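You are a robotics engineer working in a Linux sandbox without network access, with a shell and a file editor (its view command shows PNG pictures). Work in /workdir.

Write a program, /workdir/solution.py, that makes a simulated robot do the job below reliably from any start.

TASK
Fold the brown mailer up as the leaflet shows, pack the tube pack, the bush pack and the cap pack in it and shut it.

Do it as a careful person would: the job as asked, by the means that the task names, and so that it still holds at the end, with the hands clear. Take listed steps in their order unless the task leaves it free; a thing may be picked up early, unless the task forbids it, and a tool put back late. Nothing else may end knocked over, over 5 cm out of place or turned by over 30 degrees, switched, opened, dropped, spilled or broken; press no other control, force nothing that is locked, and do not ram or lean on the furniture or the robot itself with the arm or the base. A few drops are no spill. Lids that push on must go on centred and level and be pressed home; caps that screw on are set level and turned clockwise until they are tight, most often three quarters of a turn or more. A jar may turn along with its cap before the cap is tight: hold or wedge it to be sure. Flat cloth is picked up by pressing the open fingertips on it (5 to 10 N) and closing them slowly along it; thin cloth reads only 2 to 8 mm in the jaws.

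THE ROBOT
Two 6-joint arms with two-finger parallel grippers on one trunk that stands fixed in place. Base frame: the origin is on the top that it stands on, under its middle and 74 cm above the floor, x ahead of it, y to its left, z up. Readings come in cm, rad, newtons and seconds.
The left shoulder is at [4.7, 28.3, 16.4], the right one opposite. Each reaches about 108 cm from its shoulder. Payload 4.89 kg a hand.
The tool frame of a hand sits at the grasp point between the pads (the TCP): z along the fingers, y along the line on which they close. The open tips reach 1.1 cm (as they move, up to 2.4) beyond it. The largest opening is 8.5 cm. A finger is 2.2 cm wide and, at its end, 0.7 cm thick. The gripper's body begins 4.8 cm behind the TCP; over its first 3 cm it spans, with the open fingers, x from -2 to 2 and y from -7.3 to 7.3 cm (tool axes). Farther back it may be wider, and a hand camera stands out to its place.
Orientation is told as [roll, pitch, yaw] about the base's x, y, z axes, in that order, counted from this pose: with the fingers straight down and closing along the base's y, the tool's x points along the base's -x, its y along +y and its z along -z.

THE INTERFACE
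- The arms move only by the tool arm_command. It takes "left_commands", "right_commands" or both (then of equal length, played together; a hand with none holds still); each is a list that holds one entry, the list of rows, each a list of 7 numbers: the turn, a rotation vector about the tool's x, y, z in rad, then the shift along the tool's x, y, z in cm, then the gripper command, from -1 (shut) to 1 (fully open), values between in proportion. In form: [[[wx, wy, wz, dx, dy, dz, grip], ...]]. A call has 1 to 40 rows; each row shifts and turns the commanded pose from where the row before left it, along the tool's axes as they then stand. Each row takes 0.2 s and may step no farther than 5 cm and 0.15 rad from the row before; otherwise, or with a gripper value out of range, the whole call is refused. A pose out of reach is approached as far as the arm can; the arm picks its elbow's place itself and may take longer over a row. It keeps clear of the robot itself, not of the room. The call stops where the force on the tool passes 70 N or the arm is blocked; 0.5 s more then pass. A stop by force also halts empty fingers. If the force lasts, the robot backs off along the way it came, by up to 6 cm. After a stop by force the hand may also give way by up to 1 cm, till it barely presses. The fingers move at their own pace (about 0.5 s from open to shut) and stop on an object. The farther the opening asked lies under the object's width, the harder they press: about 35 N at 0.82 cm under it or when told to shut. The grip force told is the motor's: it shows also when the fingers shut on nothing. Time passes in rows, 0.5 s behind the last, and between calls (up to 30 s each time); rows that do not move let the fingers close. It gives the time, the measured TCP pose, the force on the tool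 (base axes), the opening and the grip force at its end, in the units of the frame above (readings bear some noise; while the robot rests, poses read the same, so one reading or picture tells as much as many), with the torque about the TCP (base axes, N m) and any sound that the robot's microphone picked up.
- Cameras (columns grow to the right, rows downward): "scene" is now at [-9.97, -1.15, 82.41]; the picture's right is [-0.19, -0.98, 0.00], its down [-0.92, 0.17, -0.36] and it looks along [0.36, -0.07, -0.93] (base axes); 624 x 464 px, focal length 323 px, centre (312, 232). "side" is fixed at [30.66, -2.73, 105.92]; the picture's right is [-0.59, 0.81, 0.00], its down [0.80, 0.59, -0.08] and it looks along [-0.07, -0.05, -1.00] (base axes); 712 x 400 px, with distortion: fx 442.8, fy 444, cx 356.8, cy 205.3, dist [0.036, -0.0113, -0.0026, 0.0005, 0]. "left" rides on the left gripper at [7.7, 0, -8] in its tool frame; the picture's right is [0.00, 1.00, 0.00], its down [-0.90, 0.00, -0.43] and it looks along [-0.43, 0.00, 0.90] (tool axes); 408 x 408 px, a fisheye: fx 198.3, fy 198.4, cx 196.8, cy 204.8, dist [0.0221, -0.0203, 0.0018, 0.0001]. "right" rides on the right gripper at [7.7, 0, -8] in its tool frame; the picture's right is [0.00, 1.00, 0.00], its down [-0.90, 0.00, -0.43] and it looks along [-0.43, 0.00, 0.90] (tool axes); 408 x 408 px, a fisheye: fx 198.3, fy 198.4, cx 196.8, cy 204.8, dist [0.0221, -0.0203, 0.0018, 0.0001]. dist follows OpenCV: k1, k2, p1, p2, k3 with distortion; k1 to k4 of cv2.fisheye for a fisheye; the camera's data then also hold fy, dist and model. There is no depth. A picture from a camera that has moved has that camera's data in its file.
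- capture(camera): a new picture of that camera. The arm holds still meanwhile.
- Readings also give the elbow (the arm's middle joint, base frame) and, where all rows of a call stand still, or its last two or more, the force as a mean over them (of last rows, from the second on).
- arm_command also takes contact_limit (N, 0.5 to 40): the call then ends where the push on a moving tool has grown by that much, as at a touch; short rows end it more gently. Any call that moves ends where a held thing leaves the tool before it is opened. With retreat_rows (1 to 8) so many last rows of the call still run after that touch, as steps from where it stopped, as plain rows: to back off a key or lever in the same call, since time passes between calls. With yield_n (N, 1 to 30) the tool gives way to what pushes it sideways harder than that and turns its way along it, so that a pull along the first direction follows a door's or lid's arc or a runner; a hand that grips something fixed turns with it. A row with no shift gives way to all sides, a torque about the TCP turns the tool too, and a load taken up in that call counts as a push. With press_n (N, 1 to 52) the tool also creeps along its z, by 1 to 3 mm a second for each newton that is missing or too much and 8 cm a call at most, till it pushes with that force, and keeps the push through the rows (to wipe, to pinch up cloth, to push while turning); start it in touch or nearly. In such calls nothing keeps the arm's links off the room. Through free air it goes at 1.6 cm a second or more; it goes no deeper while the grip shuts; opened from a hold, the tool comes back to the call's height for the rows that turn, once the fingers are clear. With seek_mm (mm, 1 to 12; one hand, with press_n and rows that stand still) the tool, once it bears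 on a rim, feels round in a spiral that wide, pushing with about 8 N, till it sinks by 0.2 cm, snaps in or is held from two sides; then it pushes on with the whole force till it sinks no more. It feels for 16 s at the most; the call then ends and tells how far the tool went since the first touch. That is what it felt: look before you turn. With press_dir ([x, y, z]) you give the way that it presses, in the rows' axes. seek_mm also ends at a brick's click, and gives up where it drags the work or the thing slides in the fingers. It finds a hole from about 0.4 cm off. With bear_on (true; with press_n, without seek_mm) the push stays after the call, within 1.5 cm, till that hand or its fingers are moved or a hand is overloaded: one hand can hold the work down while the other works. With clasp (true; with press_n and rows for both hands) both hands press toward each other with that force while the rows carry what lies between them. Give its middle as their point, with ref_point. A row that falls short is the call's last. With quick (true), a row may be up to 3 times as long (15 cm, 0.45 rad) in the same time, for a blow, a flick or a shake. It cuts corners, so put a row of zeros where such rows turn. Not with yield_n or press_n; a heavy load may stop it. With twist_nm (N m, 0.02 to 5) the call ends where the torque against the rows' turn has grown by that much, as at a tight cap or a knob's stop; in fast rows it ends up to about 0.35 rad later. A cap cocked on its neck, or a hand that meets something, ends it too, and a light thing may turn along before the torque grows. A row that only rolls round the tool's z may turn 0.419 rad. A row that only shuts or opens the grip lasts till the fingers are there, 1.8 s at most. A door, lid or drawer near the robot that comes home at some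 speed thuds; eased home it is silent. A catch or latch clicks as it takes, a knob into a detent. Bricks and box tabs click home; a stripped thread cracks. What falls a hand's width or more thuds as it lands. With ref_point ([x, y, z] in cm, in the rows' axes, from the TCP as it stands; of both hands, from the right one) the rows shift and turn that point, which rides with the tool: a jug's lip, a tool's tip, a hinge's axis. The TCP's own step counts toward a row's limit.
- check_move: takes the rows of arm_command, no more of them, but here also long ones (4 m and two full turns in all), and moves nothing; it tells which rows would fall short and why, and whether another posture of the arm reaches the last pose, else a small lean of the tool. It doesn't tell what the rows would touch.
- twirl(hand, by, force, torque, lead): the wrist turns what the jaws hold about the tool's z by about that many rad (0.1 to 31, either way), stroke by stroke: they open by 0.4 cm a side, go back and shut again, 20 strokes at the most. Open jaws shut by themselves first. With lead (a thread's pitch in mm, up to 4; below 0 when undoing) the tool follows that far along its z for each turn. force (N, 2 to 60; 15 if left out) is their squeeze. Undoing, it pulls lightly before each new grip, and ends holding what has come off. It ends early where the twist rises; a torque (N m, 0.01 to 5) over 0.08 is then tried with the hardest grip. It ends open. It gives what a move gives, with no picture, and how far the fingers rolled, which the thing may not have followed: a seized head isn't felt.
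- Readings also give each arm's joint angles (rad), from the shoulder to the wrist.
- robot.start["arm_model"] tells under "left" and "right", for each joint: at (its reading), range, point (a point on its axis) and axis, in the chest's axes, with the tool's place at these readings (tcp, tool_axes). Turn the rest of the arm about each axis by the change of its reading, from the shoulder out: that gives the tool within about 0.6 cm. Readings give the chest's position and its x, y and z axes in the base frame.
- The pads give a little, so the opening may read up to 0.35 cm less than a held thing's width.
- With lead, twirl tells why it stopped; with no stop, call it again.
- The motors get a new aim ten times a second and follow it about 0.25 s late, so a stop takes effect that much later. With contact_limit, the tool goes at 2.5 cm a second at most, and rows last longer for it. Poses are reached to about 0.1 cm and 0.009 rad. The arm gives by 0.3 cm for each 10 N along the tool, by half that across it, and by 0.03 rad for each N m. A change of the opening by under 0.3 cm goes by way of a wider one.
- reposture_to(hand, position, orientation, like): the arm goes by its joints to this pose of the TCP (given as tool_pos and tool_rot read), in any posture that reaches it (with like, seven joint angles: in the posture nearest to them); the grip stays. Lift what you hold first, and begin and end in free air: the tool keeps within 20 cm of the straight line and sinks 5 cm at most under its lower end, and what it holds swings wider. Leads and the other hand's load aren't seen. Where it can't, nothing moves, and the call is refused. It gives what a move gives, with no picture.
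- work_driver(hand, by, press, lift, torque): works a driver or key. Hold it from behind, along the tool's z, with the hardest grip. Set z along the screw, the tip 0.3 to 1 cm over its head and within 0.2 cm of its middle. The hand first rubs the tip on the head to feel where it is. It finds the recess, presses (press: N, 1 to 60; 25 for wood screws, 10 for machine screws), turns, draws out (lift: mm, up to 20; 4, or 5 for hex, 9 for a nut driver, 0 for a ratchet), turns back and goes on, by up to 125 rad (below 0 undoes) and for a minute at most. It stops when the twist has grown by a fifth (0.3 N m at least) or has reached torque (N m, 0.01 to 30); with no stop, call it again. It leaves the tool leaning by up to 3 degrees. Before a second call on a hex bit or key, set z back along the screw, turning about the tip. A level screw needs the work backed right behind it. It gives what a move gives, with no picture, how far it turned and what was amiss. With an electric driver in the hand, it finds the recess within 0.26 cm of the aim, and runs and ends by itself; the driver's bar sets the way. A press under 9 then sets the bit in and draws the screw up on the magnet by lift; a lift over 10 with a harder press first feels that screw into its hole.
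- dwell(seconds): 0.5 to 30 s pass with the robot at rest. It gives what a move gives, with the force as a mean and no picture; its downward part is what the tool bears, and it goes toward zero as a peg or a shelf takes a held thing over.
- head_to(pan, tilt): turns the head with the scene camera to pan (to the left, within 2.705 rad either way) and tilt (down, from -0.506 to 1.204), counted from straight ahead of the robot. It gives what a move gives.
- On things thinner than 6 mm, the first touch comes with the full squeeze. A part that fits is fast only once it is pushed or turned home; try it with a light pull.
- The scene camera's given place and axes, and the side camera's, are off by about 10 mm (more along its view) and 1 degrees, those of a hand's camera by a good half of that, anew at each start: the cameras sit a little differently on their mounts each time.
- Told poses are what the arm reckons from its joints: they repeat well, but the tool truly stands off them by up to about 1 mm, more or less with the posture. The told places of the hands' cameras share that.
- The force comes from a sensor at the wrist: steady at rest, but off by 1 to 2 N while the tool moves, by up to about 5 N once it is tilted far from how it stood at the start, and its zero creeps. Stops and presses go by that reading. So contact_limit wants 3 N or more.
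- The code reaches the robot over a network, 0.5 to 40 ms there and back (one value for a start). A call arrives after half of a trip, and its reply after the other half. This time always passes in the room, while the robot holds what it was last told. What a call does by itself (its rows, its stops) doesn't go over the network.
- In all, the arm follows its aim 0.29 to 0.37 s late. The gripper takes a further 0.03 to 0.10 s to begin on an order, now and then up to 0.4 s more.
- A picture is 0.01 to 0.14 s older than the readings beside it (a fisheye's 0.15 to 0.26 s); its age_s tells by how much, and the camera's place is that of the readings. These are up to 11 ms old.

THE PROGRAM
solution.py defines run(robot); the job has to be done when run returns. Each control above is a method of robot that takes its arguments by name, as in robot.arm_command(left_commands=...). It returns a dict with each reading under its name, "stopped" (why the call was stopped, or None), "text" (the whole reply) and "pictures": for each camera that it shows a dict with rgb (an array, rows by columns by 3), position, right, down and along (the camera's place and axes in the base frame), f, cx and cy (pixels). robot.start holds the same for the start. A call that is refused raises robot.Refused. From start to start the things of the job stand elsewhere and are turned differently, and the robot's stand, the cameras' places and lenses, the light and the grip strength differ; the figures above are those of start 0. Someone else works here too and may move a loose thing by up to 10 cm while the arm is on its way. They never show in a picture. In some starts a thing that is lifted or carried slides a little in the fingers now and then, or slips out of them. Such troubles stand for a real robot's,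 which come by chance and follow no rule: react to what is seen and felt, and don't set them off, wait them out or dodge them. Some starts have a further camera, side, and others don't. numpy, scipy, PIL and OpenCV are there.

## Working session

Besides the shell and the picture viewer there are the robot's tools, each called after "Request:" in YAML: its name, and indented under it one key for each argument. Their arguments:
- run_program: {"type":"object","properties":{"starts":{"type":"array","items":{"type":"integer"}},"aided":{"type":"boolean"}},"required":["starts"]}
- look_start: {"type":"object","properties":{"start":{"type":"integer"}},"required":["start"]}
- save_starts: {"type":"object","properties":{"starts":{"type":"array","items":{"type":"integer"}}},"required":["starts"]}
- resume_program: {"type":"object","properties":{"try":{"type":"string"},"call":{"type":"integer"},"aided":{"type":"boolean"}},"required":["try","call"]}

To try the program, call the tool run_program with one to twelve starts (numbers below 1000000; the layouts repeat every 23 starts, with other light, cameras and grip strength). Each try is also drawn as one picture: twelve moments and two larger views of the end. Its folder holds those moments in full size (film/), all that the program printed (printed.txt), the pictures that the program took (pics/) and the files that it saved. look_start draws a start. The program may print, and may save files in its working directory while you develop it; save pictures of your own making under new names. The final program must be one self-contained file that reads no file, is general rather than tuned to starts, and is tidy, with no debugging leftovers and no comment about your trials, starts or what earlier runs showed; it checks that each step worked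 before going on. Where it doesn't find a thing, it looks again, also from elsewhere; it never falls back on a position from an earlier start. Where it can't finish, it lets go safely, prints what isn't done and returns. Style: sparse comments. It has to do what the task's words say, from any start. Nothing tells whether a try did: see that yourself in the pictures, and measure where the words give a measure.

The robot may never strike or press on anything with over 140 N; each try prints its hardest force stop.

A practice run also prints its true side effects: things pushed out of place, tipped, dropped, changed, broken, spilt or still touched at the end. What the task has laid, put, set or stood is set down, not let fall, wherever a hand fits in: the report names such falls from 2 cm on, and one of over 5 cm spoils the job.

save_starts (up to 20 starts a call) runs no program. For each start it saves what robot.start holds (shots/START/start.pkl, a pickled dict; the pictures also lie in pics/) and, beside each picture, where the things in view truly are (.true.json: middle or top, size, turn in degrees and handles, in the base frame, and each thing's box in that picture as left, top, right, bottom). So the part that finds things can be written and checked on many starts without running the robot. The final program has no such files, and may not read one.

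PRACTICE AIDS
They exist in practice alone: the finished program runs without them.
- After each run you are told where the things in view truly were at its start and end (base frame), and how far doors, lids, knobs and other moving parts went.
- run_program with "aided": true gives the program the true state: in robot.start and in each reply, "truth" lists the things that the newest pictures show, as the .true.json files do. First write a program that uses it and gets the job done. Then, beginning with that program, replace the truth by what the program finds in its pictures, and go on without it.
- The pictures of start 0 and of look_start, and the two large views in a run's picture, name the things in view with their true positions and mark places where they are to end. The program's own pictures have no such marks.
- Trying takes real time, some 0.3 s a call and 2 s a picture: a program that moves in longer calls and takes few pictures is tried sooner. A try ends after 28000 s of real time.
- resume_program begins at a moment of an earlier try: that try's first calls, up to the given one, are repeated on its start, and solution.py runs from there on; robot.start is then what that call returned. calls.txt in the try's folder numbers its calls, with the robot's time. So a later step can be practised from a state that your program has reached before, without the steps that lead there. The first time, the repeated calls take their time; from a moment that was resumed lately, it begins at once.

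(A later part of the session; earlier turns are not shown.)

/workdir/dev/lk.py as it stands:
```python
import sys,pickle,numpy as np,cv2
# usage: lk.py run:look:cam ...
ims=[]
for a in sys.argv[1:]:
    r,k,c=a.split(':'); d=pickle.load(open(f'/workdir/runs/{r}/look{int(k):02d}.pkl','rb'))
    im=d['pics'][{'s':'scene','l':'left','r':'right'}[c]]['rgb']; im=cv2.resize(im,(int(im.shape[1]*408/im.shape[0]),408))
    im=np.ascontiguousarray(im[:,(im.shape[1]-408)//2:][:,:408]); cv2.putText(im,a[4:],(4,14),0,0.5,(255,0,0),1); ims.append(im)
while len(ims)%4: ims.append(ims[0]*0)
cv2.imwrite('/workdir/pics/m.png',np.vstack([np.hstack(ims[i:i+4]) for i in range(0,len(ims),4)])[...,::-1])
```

```bash
cd /workdir; F='^#[0-9]+ [a-z_]+\+[0-9]+( [lr]( op[0-9.]+)?)+ *$'; sed -n '/== move the cap/,$p' runs/080_start1032/log.txt | grep -v -E "$F" | cut -c1-130 | head -36; python3 dev/lk.py 080_start1032:8:r 080_start1032:9:r 080_start1032:10:r 080_start1032:11:r 080_start1032:12:r 080_start1032:13:r 080_start1032:11:s 080_start1032:12:s
```

```text
== move the cap pack aside try 0 #36 t=51
   plan cap 14,-28,18 right c180 t45 a0 goal[31.8, -45.0, -90.0] r0 [0, 0] gate[21.0, -26.0] 0.5s
#43 look 5 q0.93 err 0.12,0.11,0.1   
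   find cap 5 14.4,-28.2,18 err -0.20,0.10,0.0 z0.9
#49 carry+28 r F2,2,2   
   STUCK the cap pack is not in the jaws
#55 look 6 q0.93 err 0.17,0.08,0.2   
== move the cap pack aside try 1 #55 t=76
   find cap 7 16.6,-30.0,4 err -0.10,0.15,-0.5 z0.9
   plan cap 17,-30,4 left c0 t-30 a0 goal[31.8, -45.0, 90.0] r0 [0, 1] gate[22.0, -30.0] 0.2s
#65 carry+7 l e-0.2,-0.0,0.2   
#69 look 8 q0.74 err 0.21,-0.02,0.1   
   find cap 8 16.8,-30.4,4 err 0.10,-0.20,-0.5 z0.9
   STUCK the cap pack is not in the jaws
#75 park+7 l e0.4,-0.0,-0.2 r   
#79 look 9 q0.93 err 0.18,0.06,0.2   
== move the cap pack aside try 2 #79 t=112
   find cap 10 None None
   find cap 11 None None
#91 seek+5 l r e0.1,0.1,-0.3   
   find cap 12 None None
   find cap 13 None None
   STUCK the cap pack is not seen
#106 look 14 q0.93 err 0.17,0.06,0.2   
== move the cap pack aside try 3 #106 t=137
   find cap 15 None None
   find cap 16 None None
   find cap 17 None None
   find cap 18 None None
#128 park+7 l r e-0.0,-0.0,-0.3   
   STUCK the cap pack is not seen
#133 look 19 q0.92 err 0.17,0.07,0.2   
== move the cap pack aside try 4 #133 t=162
   find cap 20 None None
   find cap 21 None None
   find cap 22 None None
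```

```bash
cd /workdir; ls; wc -l src/*.py solution.py; ls runs | tail -20
```

```text
dev
pics
runs
shots
solution.py
solution_073.py
src
start0
   274 src/core.py
    57 src/dev.py
    51 src/fake.py
  1035 src/job.py
    87 src/see.py
   249 src/view.py
    52 src/x1.py
    23 src/x10.py
    16 src/x2.py
    13 src/x3.py
    25 src/x4.py
    19 src/x5.py
    17 src/x6.py
    11 src/x7.py
     5 src/x8.py
     7 src/x9.py
  1645 solution.py
  3586 total
073_start1023
074_start1020
075_start1020
076_start1020
077_start1015
077_start1020
078_start1015
079_start1020
080_start1024
080_start1025
080_start1026
080_start1027
080_start1028
080_start1029
080_start1030
080_start1031
080_start1032
080_start1033
080_start1034
080_start1045
```

View /workdir/pics/m.png

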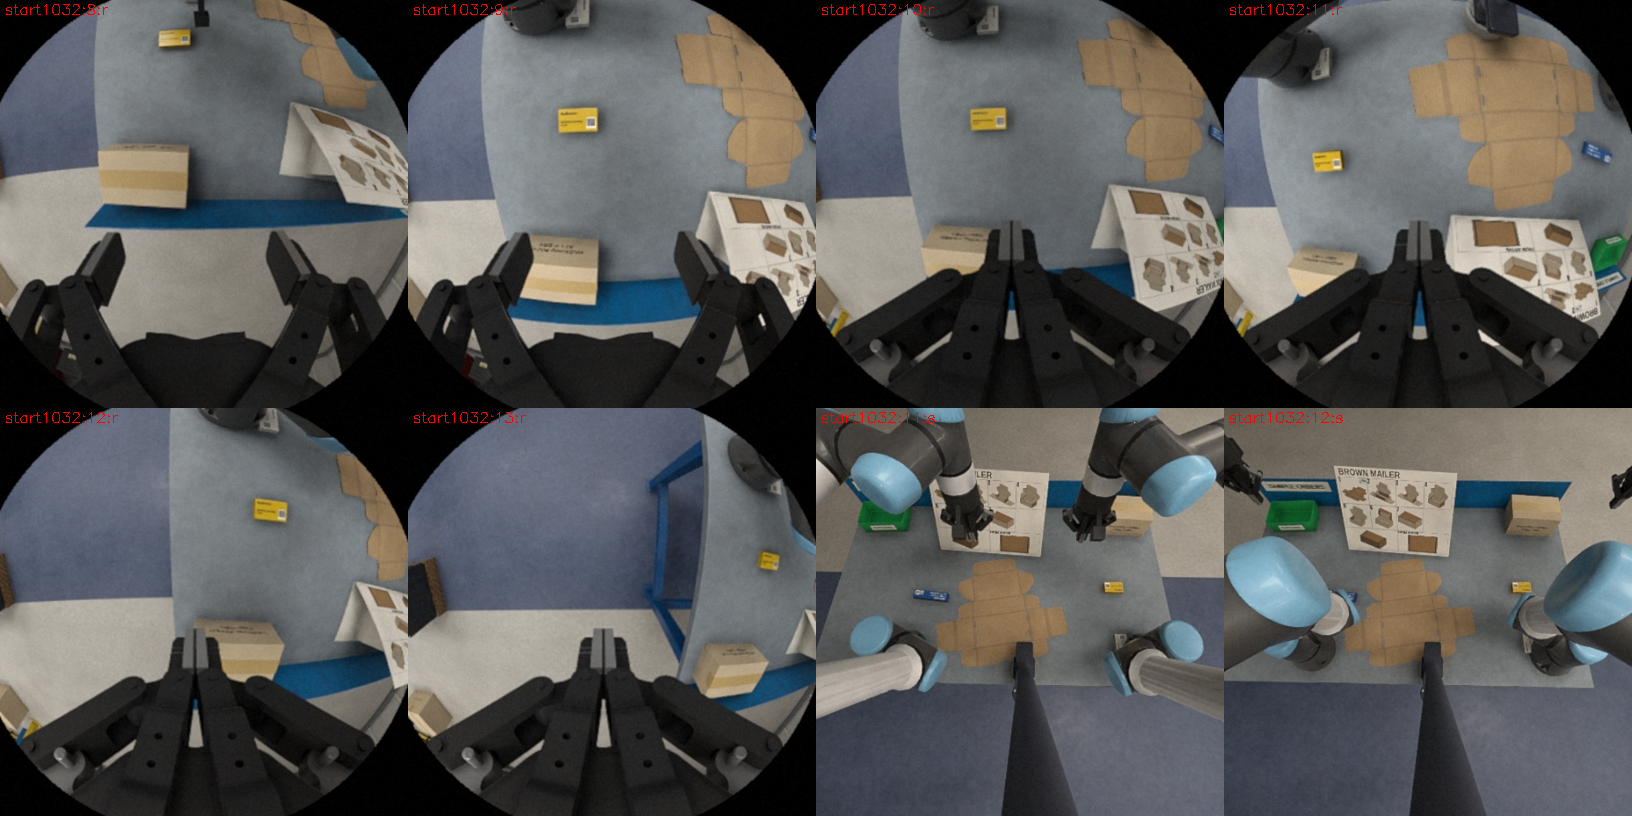

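```bash
cd /workdir/src; cat core.py view.py
```

```text
"""Fold a FEFCO 0427 mailer, pack three small packs in it and shut it. Lengths in cm, angles in degrees."""
import re
from collections import namedtuple
from itertools import product

import cv2
import numpy as np
from scipy.spatial import cKDTree
from scipy.spatial.transform import Rotation as Rot


class Stuck(Exception):
    """A step could not be done."""


def A(*v):
    return np.array(v, float)


def unit(v):
    return np.asarray(v, float) / np.linalg.norm(v)


def cs(deg):
    return np.cos(np.radians(deg)), np.sin(np.radians(deg))


def rot(axis, deg):
    x, y, z = unit(axis)
    K = np.array([[0, -z, y], [z, 0, -x], [-y, x, 0]])
    c, s = cs(deg)
    return np.eye(3) + s * K + (1 - c) * K @ K


def wrap(deg, period=360):
    return (deg + period / 2) % period - period / 2


X, UP = A(1, 0, 0), A(0, 0, 1)
DOWN = np.diag([-1.0, 1.0, -1.0])
SIDE = {'left': 1, 'right': -1}


def other(h):
    return 'left' if h == 'right' else 'right'


def jaws(cm):
    return float(np.clip(cm / 4.25 - 1, -1, 1))


def tip_len(grip):
    return float(np.interp(grip, [-1, -0.5, 0, 0.5, 1], [2.4, 2.33, 2.1, 1.7, 1.1]))


def by_tips(p, R, gap):
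    """A pose is (TCP, axes, grip); this one is given by its fingertips."""
    return p - R[:, 2] * tip_len(jaws(gap)), R, jaws(gap)


def shifted(pose, d):
    return pose[0] + d, pose[1], pose[2]


# ---------------------------------------------------------------- arms

LIMITS = np.array([[-2.967, 2.967], [-1.658, 1.955], [0.3, 2.862], [-1.152, 4.765], [-2.967, 2.967], [-3.054, 3.054]])
POST = [(A(0, 0, 0), A(0, 0, 5), 4.5), (A(-7, 0, 10), A(5, 0, 10), 3), (A(-1, 0, 10), A(-14, 0, 75), 2.5)]
FEET = [(A(6, y, 0), A(6, y, 8), 8.2) for y in (-42, 42)]
BEHIND = [(A(x, -55, 26.5), A(x, 55, 26.5), -1) for x in (-20, -28)]


def posture(h, p, R):
    """Joint angles (elbow up) and link capsules for a tool pose, or None."""
    mirror = A(1, -SIDE[h], 1)
    z, x = R[:, 2] * mirror, R[:, 0] * mirror
    w, base = p * mirror - 24.22 * z, A(6, -42, 16.4)
    d = w - base
    r2 = d[0] ** 2 + d[1] ** 2 - 13.4 ** 2
    if r2 < 1:
        return None
    q1 = np.arctan2(d[1], d[0]) - np.arctan2(13.4, np.sqrt(r2))
    f, n = A(np.cos(q1), np.sin(q1), 0), A(-np.sin(q1), np.cos(q1), 0)
    q5 = np.arccos(np.clip(z @ n, -1, 1))
    k = np.cross(z, n) / max(np.sin(q5), 1e-6)
    c = w - 10 * k
    a, b = (c - base) @ f, c[2] - base[2]
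    cq = (a * a + b * b - 42.5 ** 2 - 39.2 ** 2) / (2 * 42.5 * 39.2)
    if abs(cq) > 1:
        return None
    q3 = np.arccos(cq)
    q2 = np.arctan2(a, b) - np.arctan2(39.2 * np.sin(q3), 42.5 + 39.2 * cq)
    q4 = (q2 + q3 + np.arctan2(k[2], k @ f) - 1.8 + np.pi) % (2 * np.pi) + 1.8 - np.pi
    q6 = np.arctan2(np.cross(-k, x) @ z, -k @ x)
    e = base + 42.5 * (np.sin(q2) * f + np.cos(q2) * UP)
    links = [(base - 10 * UP, base + 2 * UP, 6), (base + 3.8 * n, base + 15.8 * n, 6), (base + 13.8 * n, e + 13.8 * n, 5),
             (e + 2.7 * n, e + 14.7 * n, 5.5), (e + 0.7 * n, c - 12.7 * n, 3.8), (c - 14.7 * n, c - 0.7 * n, 4),
             (c - k, c + 11 * k, 4), (w - 2 * z, w + 12 * z, 4)]
    return A(q1, q2, q3, q4, q5, q6), [(u * mirror, v * mirror, r) for u, v, r in links]


def hand_capsules(p, R, grip):
    g = (grip + 1) * 2.125
    parts = [((0, -1.5, -12), (0, -1.5, -8), 3), ((0, 1.5, -12), (0, 1.5, -8), 3), ((7.7, 0, -10), (4, 0, -13), 2.2)]
    for s in (-1, 1):
        parts += [((0, s * 4.3, -8), (0, s * (g + 1.8), -3), 1.8),
                  ((0, s * (g + 0.3), -2), (0, s * (g + 0.3), 1.2 - 0.3 * g), 1.1)]
    return [(p + R @ A(*a), p + R @ A(*b), r) for a, b, r in parts]


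def capsules(h, pose):
    arm = posture(h, *pose[:2])
    return (arm[1] if arm else []) + hand_capsules(*pose)


def keep_off(h, pose):
    """An arm's capsules, grown by the room that the robot keeps between its arms."""
    return [(a, b, r + 2.7) for a, b, r in capsules(h, pose)]


def gaps(U, V):
    """Clearances between two lists of capsules."""
    a, b, r = (np.array(x)[:, None] for x in zip(*U))
    c, d, q = (np.array(x)[None] for x in zip(*V))
    u, v, w = b - a, d - c, a - c
    uu, vv, uv = (u * u).sum(-1) + 1e-9, (v * v).sum(-1) + 1e-9, (u * v).sum(-1)
    uw, vw = (u * w).sum(-1), (v * w).sum(-1)
    s = np.clip((uv * vw - vv * uw) / (uu * vv - uv * uv + 1e-9), 0, 1)
    t = np.clip((uv * s + vw) / vv, 0, 1)
    s = np.clip((uv * t - uw) / uu, 0, 1)
    return np.linalg.norm(w + s[..., None] * u - t[..., None] * v, axis=-1) - r - q


def beyond(x, y, z):
    """Distance to the space at the far side of the table in which a leaflet may lean."""
    return max(0.89 * (46 - 0.27 * min(max(abs(y) - 8, 0), 20) - x) + 0.46 * z, z - 26.5)


def margin(h, pose, around=()):
    """Room left (cm) to the joint limits, the robot, the table, a leaflet before or behind, and further capsules."""
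    arm = posture(h, *pose[:2])
    if arm is None:
        return -50.0
    q, c = arm[0], arm[1] + hand_capsules(*pose)
    own = gaps(c[5:], c[:5])
    far = min(beyond(*p) - r for a, b, r in c[4:] for p in (a, b))
    fingers = [(p, p, 3) for p in pose[0] + A((0, -5.3, -1.2), (0, 5.3, -1.2)) @ pose[1].T] + c[12::2]
    return min(20 * np.minimum(q - LIMITS[:, 0], LIMITS[:, 1] - q).min() - 0.6, 20 * (min(q[4], np.pi - q[4]) - 0.3),
               own[:3, :3].min() - 4.3, own[3:, :3].min() - 3.7, own[3:, 4].min() - 3, max(far, 0.15 * far),
               gaps(c, POST + BEHIND + list(around)).min() - 1, gaps(fingers, FEET).min(),
               min(min(a[2], b[2]) - r for a, b, r in c[4:11]) - 0.5)


class Leg:
    """Straight piece of a tool path; it rolls the way round that keeps the last joint in its range."""

    def __init__(self, h, a, b):
        self.a, self.b = a, b
        Q = a[1].T @ b[1]
        n = np.cross(UP, Q[:, 2])
        self.swing = n / (np.linalg.norm(n) + 1e-12) * np.arccos(np.clip(Q[2, 2], -1, 1))
        Q = Rot.from_rotvec(-self.swing).as_matrix() @ Q
        self.roll = np.arctan2(Q[1, 0], Q[0, 0])
        if abs(self.roll) > 0.3:
            arms = [posture(h, *self.at(f)[:2]) for f in np.linspace(0, 1, 7)]
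            if all(arms) and np.abs(np.diff([q[5] for q, _ in arms])).max() > 3:
                self.roll -= np.copysign(2 * np.pi, self.roll)

    def at(self, f):
        R = Rot.from_rotvec(self.swing * f) * Rot.from_rotvec(UP * self.roll * f)
        return self.a[0] + (self.b[0] - self.a[0]) * f, self.a[1] @ R.as_matrix(), float(self.b[2])

    def rows(self, step, turn):
        need = max(np.linalg.norm(self.b[0] - self.a[0]) / step, np.hypot(np.linalg.norm(self.swing), self.roll) / turn)
        return max(1, int(np.ceil(need - 1e-6)))


def path_margin(h, way, around=(), enough=-49):
    least, rolls = 50, []
    for a, b in zip(way, way[1:]):
        leg = Leg(h, a, b)
        for f in np.linspace(0, 1, leg.rows(4, 0.35) + 1)[1:]:
            pose = leg.at(f)
            least = min(least, margin(h, pose, around))
            if least < enough:
                return least
            rolls.append(posture(h, *pose[:2])[0][5])
            if np.ptp(rolls[-2:]) > 3:
                return -50
    return least


def commands(path):
    """The first 40 rows along each hand's poses."""
    def row(a, b):
        return [*map(float, Rot.from_matrix(a[1].T @ b[1]).as_rotvec()), *map(float, a[1].T @ (b[0] - a[0])), b[2]]

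    return {h + '_commands': [list(map(row, P, P[1:41]))] for h, P in path.items()}


class Bot:
    """Moves the hands along lists of poses and keeps track of what they were told."""

    def __init__(self, robot):
        self.robot, self.last, self.heard = robot, robot.start, ''
        self.cmd = {h: self.pose(h) for h in SIDE}

    def pose(self, h):
        R = Rot.from_euler('xyz', self.last[h + '_tool_rot']).as_matrix() @ DOWN
        return A(*self.last[h + '_tool_pos']), R, jaws(self.opening(h))

    def opening(self, h):
        return self.last[h + '_opening']

    def force(self, h):
        return A(*self.last[h + '_ft_force'])

    def wait(self, seconds):
        self.last = self.robot.dwell(seconds=seconds)
        self.heard += ''.join(re.findall(r'heard:.*', self.last['text']))

    def over(self, h, pose, z):
        """Way to a pose that crosses over at height z or above."""
        now = self.cmd[h]
        return [shifted(now, UP * max(0, z - now[0][2])), shifted(pose, UP * max(0, z - pose[0][2])), pose]

    def go(self, h, way, **kw):
        self.move({h: way}, **kw)

    def trace(self, ways, step, turn):
        path = {h: [self.cmd[h]] for h in ways}
        for i in range(max(map(len, ways.values()))):
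            legs = {h: Leg(h, path[h][-1], way[min(i, len(way) - 1)]) for h, way in ways.items()}
            n = max(leg.rows(step, turn) for leg in legs.values())
            for h, leg in legs.items():
                path[h] += [leg.at(j / n) for j in range(1, n + 1)]
        return path

    def reaches(self, h, way):
        return 'fall short' not in self.robot.check_move(**commands(self.trace({h: way}, 15, 0.7)))['text']

    def move(self, ways, step=5.0, turn=0.145, **kw):
        path = self.trace(ways, step, turn)
        poses = zip(*(path.get(h, [self.cmd[h]] * len(next(iter(path.values())))) for h in SIDE))
        apart = [gaps(*map(capsules, SIDE, pair)).min() for pair in poses]
        if min(apart) < min(0, apart[0] - 0.3):
            raise Stuck('the arms would meet')
        self.play(path, **kw)
        for h in SIDE:
            p, R, _ = self.pose(h)
            off, load = np.linalg.norm(p - self.cmd[h][0]), max(0, np.linalg.norm(self.force(h)) - 2.5)
            if off > min(2.2, 0.22 + load / 8) or not load and Rot.from_matrix(R.T @ self.cmd[h][1]).magnitude() > 0.02:
                self.cmd[h] = p, R, self.cmd[h][2]
            if off > 2.2 and h in ways:
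                raise Stuck('the %s hand fell short of its aim' % h)

    def play(self, path, **kw):
        while (n := min(40, len(next(iter(path.values()))) - 1)) > 0:
            self.last = self.robot.arm_command(**commands(path), **kw)
            self.heard += ''.join(re.findall(r'heard:.*', self.last['text']))
            why = self.last['stopped']
            if not why:
                self.cmd.update({h: P[n] for h, P in path.items()})
                path = {h: P[n:] for h, P in path.items()}
                continue
            n = min(n, int((re.findall(r'row (\d+)', why) or [n])[0]))
            overload = 'passed its limit' in why
            for h in SIDE if overload else path:
                self.cmd[h] = *self.pose(h)[:2], (path[h][n] if h in path else self.cmd[h])[2]
            if 'held thing' not in why:
                if overload or 'contact_limit' not in kw:
                    raise Stuck('a hand was blocked')
                return
            path = {h: [Leg(h, self.cmd[h], P[n]).at(f / 4) for f in range(4)] + P[n:] for h, P in path.items()}


# ---------------------------------------------------------------- pictures

def sample(image, q):
    flat = q.reshape(-1, 2).astype(np.float32)
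    flat = np.pad(flat, ((0, -len(flat) % 256), (0, 0))).reshape(-1, 256, 2)
    got = cv2.remap(image, flat, None, cv2.INTER_LINEAR, borderMode=cv2.BORDER_CONSTANT)
    return got.reshape(-1, *image.shape[2:])[:q.size // 2].reshape(*q.shape[:-1], *image.shape[2:])


def warmth(rgb):
    return (rgb[..., 0] - rgb[..., 2]) / (rgb.sum(-1) + 0.03)


class View:
    """A picture with its camera; mount is that camera's offset (cm, degrees) from where it is said to be."""

    def __init__(self, name, picture, mount, robot_parts):
        self.name, self.mount = name, mount
        self.rgb = cv2.GaussianBlur(picture['rgb'].astype(np.float32), (0, 0), 0.7)
        self.eye, self.axes = A(*picture['position']), np.array([picture[k] for k in ('right', 'down', 'along')])
        self.f, self.centre = A(picture['f'], picture.get('fy', picture['f'])), A(picture['cx'], picture['cy']) - 0.5
        self.fisheye, self.dist = picture.get('model') == 'fisheye', np.resize([*picture.get('dist', ()), 0, 0, 0, 0, 0], 5)
        rows, cols = self.rgb.shape[:2]
        q = (np.stack(np.meshgrid(np.arange(0, cols, 4), np.arange(0, rows, 4)), -1) + 1.5 - self.centre) / self.f
        r = np.linalg.norm(q, axis=-1, keepdims=True) + 1e-9
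        angle = r if self.fisheye else np.arctan(r)
        rays = np.concatenate([q / r * np.sin(angle), np.cos(angle)], -1).reshape(-1, 3) @ self.axes
        ends = self.eye + rays * (self.eye[2] / np.maximum(-rays[:, 2:], self.eye[2] / 200))
        parts = [c for c, gap in zip(robot_parts, gaps([(self.eye, self.eye, 0)], robot_parts)[0]) if gap > 1]
        clear = gaps([(self.eye, end, 0) for end in ends], parts).min(1) > 0.4
        whole = lambda cells: cv2.resize(cells.reshape(q.shape[:2]).astype(np.float32), (cols, rows)) > 0.9
        self.clear = whole(clear & (r.ravel() < 1.03))
        self.table = self.clear & whole((np.abs(ends[:, 0] - 18) < 15) & (np.abs(ends[:, 1]) < 48) & (ends[:, 2] < 0.1))

    def project(self, P, mount=None):
        m = self.mount if mount is None else mount
        x, y, z = np.moveaxis(((P - self.eye) @ self.axes.T - m[:3]) @ Rot.from_rotvec(np.radians(m[3:])).as_matrix(), -1, 0)
        k = self.dist
        if self.fisheye:
            r = np.hypot(x, y) + 1e-9
            a = np.minimum(np.arctan2(r, z), 1.7)
            s = a * np.polyval([*k[3::-1], 1], a * a) / r
            x, y = x * s, y * s
        else:
            x, y = (np.clip(t / np.maximum(z, 0.1), -2, 2) for t in (x, y))
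            r2 = np.minimum(x * x + y * y, 1.6)
            s = np.polyval([k[4], k[1], k[0], 1], r2)
            x, y = (x * s + 2 * k[2] * x * y + k[3] * (r2 + 2 * x * x), y * s + k[2] * (r2 + 2 * y * y) + 2 * k[3] * x * y)
        return np.stack([x, y], -1) * self.f + self.centre

    def grey(self, first=None):
        """Colour of the bare table: at first the coolest that there is much of, later that one in this picture's light."""
        seen = self.rgb[self.table]
        if first is None:
            seen = seen[seen.sum(1) > 0.5 * np.median(seen.sum(1))]
            return np.median(seen[warmth(seen) < np.percentile(warmth(seen), 12) + 0.06], 0)
        light = seen[np.abs(warmth(seen) - warmth(first)) < 0.06].sum(1) / first.sum()
        light = light[light > 0.45]
        return first * (np.clip(np.median(light), 0.75, 1.3) if len(light) > 500 else 1)

    def classify(self, grey):
        """Mark where the picture tells anything, how much it looks like card, and each pack's contrast and hue."""
        ramp = lambda x, a, b: np.clip((x - a) / (b - a), 0, 1).astype(np.float32)
        grow = lambda mask, n: cv2.dilate(mask.astype(np.uint8), np.ones((n, n), np.uint8)) > 0
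        rgb = self.rgb / grey.astype(np.float32)
        light, warm = rgb.mean(-1) + 0.01, warmth(rgb)
        self.known = (self.clear & ~grow((light < 0.4) & (np.abs(warm + 0.03) < 0.13) | (light < 0.1), 3)).astype(np.float32)
        blue, yellow, glow = -warm * light, (rgb[..., 1] - rgb[..., 2]) / 3, np.log(light.clip(0.5))
        self.card = ramp(warm, 0, 0.18) * ~grow(yellow > 0.22 * light, 5)
        self.goods = grow(np.maximum(blue, yellow) > 0.22 * light, 15 if self.fisheye else 5)
        plain = ramp(np.abs(warm - 0.04), 0.1, 0.06)
        self.tones = {'tube': (2.5 * ramp(blue, 0, 0.16), 2 * ramp(blue, 0.04, 0.1)),
                      'bush': (2 * ramp(yellow, 0, 0.3) + glow, 2.5 * ramp(yellow, 0.14, 0.21)),
                      'cap': (3.3 * glow - 2 * ramp(np.abs(warm), 0.08, 0.25), 3 * plain - 1.8)}
        self.shaded = {**self.tones, 'tube': (2.5 * ramp(-warm, -0.03, 0.17), 2 * ramp(-warm, 0.03, 0.1))}
        white, self.glaring = ramp(rgb.min(-1), 1.35, 1.75), dict(self.tones)
        for name in ('tube', 'bush'):
            tone, hue = self.tones[name]
            self.glaring[name] = np.maximum(tone, 2.5 * white), hue + 0.8 * white

    def edges(self, state, reach):
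        """Points of the mailer's silhouette, their normals in the picture and where the edge is seen along those."""
        shape, faces = MAILER, MAILER.faces()
        P = shape.place(state, faces, shape.owner)
        q = self.project(P)
        n = (self.project(shape.place(state, faces[0] + 0.1 * shape.along, shape.owner)) - q[0]) @ [[0, 1], [-1, 0]]
        n /= np.linalg.norm(n, axis=1, keepdims=True) + 1e-9
        scale = np.linalg.norm(P[0] - self.eye, axis=1) / self.f[0]
        mask, found = shape.mask(self, state).astype(np.float32), []
        for out in (n, -n):
            face = (q * out).sum(-1).argmax(0)
            p = q[face, np.arange(len(n))]
            free = sample(mask, p + 2 * out) + sample(mask, p + 3.5 * out) < 0.2
            i = np.flatnonzero(free & shape.normal.any(1) & (sample(self.known, p) > 0.5) & (scale > 0.035))
            if not len(i):
                continue
            step = np.clip(reach / scale[i] / 16, 0.35, 2.5)[:, None]
            s = np.arange(-22, 23) * step
            line = p[i, None] + s[..., None] * out[i, None]
            ink, known = sample(self.card, line), sample(self.known, line) > 0.9
            a, b, k = ink[:, 6:-6], ink[:, 7:-5], known[:, 1:-11] & known[:, 6:-6] & known[:, 12:]
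            falls = (a >= 0.5) & (b < 0.5) & (ink[:, 1:-11] > 0.6) & (ink[:, 12:] < 0.4) & k
            where = s[:, 6:-6] + step * (a - 0.5) / np.maximum(a - b, 1e-6)
            where = where[np.arange(len(i)), np.where(falls, np.abs(where), 1e3).argmin(1)]
            i, where = i[falls.any(1)], where[falls.any(1)]
            found.append((i, face[i], out[i], (p[i] * out[i]).sum(1) + where, scale[i]))
        return [np.concatenate(x) for x in zip(*found)]


def fit(views, state, spread, reaches, mounts=None):
    """Move the free entries of a state (and the mounts) until the mailer's silhouette lies on the edges seen."""
    keys, mounts, faces = list(spread), mounts or {}, MAILER.faces()
    x = A(*(state.get(k, 0) for k in keys), *(m for mount in mounts.values() for m in mount))
    prior = np.r_[x[:len(keys)], np.zeros(6 * len(mounts))]
    sigma = A(*spread.values(), *(0.8 if camera == 'scene' else 0.45 for camera in mounts for _ in range(6)))
    unpack = lambda x: ({**state, **dict(zip(keys, x))}, dict(zip(mounts, x[len(keys):].reshape(-1, 6))))
    for reach in reaches:
        seen = [(v, e) for v in views if (e := v.edges(unpack(x)[0], reach)) and len(e[0])]
        if not seen:
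            return state

        def misses(x):
            now, mount = unpack(x)
            P = MAILER.place(now, faces, MAILER.owner)
            return np.concatenate([((v.project(P[face, i], mount.get(v.name)) * n).sum(1) - at) * scale
                                   for v, (i, face, n, at, scale) in seen])

        noise = np.concatenate([0.08 + 0.7 * e[4] for _, e in seen])
        r = misses(x)
        J = np.array([(misses(x + 0.01 * e) - r) / 0.01 for e in np.eye(len(x))]).T
        d = np.zeros(len(x))
        for _ in range(6):
            w = 0.25 / noise ** 2 / (1 + ((r + J @ d) / np.maximum(noise, reach / 3)) ** 2) ** 2
            H = J.T @ (w[:, None] * J) + np.diag(sigma ** -2)
            d = -np.linalg.solve(H, J.T @ (w * r) + (x - prior) / sigma ** 2)
        x = x + d
        for camera, mount in unpack(x)[1].items():
            mounts[camera][:] = mount
    return unpack(x)[0]


def grid(x, y, dx, dy, step):
    xs, ys = (middle + np.arange(-half, half + 0.01, step) for middle, half in ((x, dx), (y, dy)))
    return np.stack(np.meshgrid(xs, ys, 0), -1).reshape(-1, 3)


def search(rate, cells, yaws):
    """The best rating over places and turns, and where it is."""
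    scores = np.array([rate(cells, rot(UP, yaw)) for yaw in yaws])
    turn, i = np.unravel_index(scores.argmax(), scores.shape)
    return scores.max(), dict(x=cells[i, 0], y=cells[i, 1], yaw=yaws[turn])


def overlap(views, state):
    """Area (cm2) of the mailer's silhouettes that looks like card, less the area that does not; and the area seen."""
    total = np.zeros(2)
    for v in views:
        mask = MAILER.mask(v, state) > 0
        pixel = (np.clip(np.linalg.norm(v.eye - (state['x'], state['y'], 3)), 20, 70) / v.f[0]) ** 2
        known = v.known[mask] * ~v.goods[mask]
        total += pixel * A(((2 * v.card[mask] - 1) * known).sum(), known.sum())
    return total


def track_mailer(views, state, unsure=(), mounts=None):
    """How well the mailer is seen, and its state refined from the expected one; the unsure creases may be at any angle."""
    pose, results = dict(x=3, y=3, yaw=8), []
    body = MAILER.place({**state, 'x': 0, 'y': 0, 'yaw': 0}, MAILER.fill[::2, :3], MAILER.fill[::2, 3].astype(int))
    locked = [k for m in (1, -1) if state.get(('top', m), 0) > 80 for k in finished(m)]
    aloft = ('lid', ('wing', 1), ('wing', -1)) if state.get('back', 0) > 45 and state.get('lid', 0) < 45 else ()
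    guesses = [(grid(24, 0, 22, 26, 1.7), np.arange(-180, 180, 7.5), ())]
    if 'x' in state:
        near = grid(state['x'], state['y'], 12, 12, 1.2), state['yaw'] + np.arange(-30, 31, 6), ()
        guesses[:0] = [(None, None, ())] + [(None, None, aloft)] * bool(aloft) + [near]

    def rate(cells, R):
        return sum(sample((2 * v.card - 1) * v.known, v.project(cells[:, None] + body @ R.T)) for v in views[:3]).sum(1)

    for cells, yaws, bent in guesses:
        now = {**state, **({} if cells is None else search(rate, cells, yaws)[1])}
        for key in (*unsure, *bent):
            now[key] = max(np.arange(0, 111, 7.5),
                           key=lambda a: overlap(views, {**now, key: a})[0] - 0.08 * abs(a - state.get(key, 0)))
        loose = [k for k in list(MAILER.panels)[1:] if (now.get(k) or 'ear' in k[0] or k in aloft) and k not in locked]
        now = fit(views, now, {**pose, **dict.fromkeys(loose, 1.5)}, (2.5, 1.5), mounts)
        now = fit(views, now, {**pose, **dict.fromkeys(loose, 6)}, (1.2, 0.8, 0.5, 0.4), mounts)
        good, seen = overlap(views, now)
        results.append((good / (seen + 20) - 0.02 * len(results), now))
        if results[-1][0] > 0.8:
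            break
    return max(results, key=lambda r: r[0])


def rate_pack(name, views, light, x, y, z, dx, dy, step):
    """Rates places of a pack by its hue and by the contrast along each side of its top, in a map made of all views."""
    length, width, height = PACKS[name]
    corner, pixel = A(x - dx - 9, y - dy - 9), step / 2
    xy = corner + pixel * np.stack(np.meshgrid(np.arange((2 * dx + 18) / pixel), np.arange((2 * dy + 18) / pixel)), -1)
    total, weight = 0, 1e-3
    for v in views:
        layers = np.dstack([*getattr(v, light)[name], v.clear])
        top, foot = (sample(layers, v.project(np.insert(xy, 2, level, -1))) for level in (z + height, z))
        w = (top[..., 2] > 0.99) * (30 / np.hypot(np.linalg.norm(xy - v.eye[:2], axis=-1), v.eye[2])) ** 2
        beside = np.where(foot[..., 2] > 0.99, np.minimum(top[..., 0], foot[..., 0]), top[..., 0])
        total, weight = total + w[..., None] * np.dstack([top[..., 0], beside, top[..., 1:]]), weight + w[..., None]
    tone, beside, hue, seen = cv2.split(cv2.GaussianBlur(np.float32(total / weight), (0, 0), 0.7))
    along = np.linspace(-0.8, 0.8, 5 if step > 0.3 else 12)
    sides = np.array([[(a, b) if i else (b, a) for a in along] for i in (0, 1) for b in (-1, 1)])
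    inset = np.where(np.abs(sides) == 1, sides, 0) * (0.15 + 0.6 * step)
    sides = sides * (length / 2, width / 2)

    def rate(cells, R):
        read = lambda image, P: sample(image, (cells[:, None, None, :2] + P @ R[:2, :2].T - corner) / pixel)
        contrast = np.tanh(read(tone, sides - inset) - read(beside, sides + inset))
        contrast = (contrast * (0.3 + 0.7 * read(seen, sides + inset))).mean(-1)
        return (contrast.mean(-1) + contrast.min(-1)) / 2 * read(hue, 0.8 * sides).mean((1, 2)).clip(0, 1)
    return rate


def find_pack(name, views, near=None, dx=28, dy=68):
    """Pose of a pack lying on the table or in the mailer, or None. Close to where it is expected, glare may pass for it."""
    x, y, z = (near['x'], near['y'], near['z']) if near else (18, 0, 0)
    light = 'shaded' if z else 'glaring' if dx < 5 else 'tones'
    rate = rate_pack(name, views, light, x, y, z, dx, dy, 0.7)
    match, pack = search(rate, grid(x, y, dx, dy, 0.7), np.arange(0, 180, 7.5))
    if match < (0.35 if z else (0.73 if name == 'cap' else 0.48) - 0.15 * (dx < 5)):
        return None
    x, y, yaw = pack.values()
    yaws = yaw + np.arange(-12, 13, 1.5)
    return {**search(rate_pack(name, views, light, x, y, z, 1, 1, 0.15), grid(x, y, 1.2, 1.2, 0.15), yaws)[1], 'z': z}


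class Eyes:
    def __init__(self, robot, bot):
        self.robot, self.bot = robot, bot
        self.mounts = {camera: np.zeros(6) for camera in ('scene', 'left', 'right')}
        self.greys = {}

    def views(self):
        self.bot.wait(0.5)
        parts = POST + [c for h in SIDE for c in capsules(h, self.bot.pose(h))]
        views = [View(c, self.robot.capture(camera=c)['pictures'][c], mount, parts) for c, mount in self.mounts.items()]
        for v in views:
            if v.name not in self.greys:
                self.greys[v.name] = v.grey()
            v.classify(v.grey(self.greys[v.name]))
        return views
```

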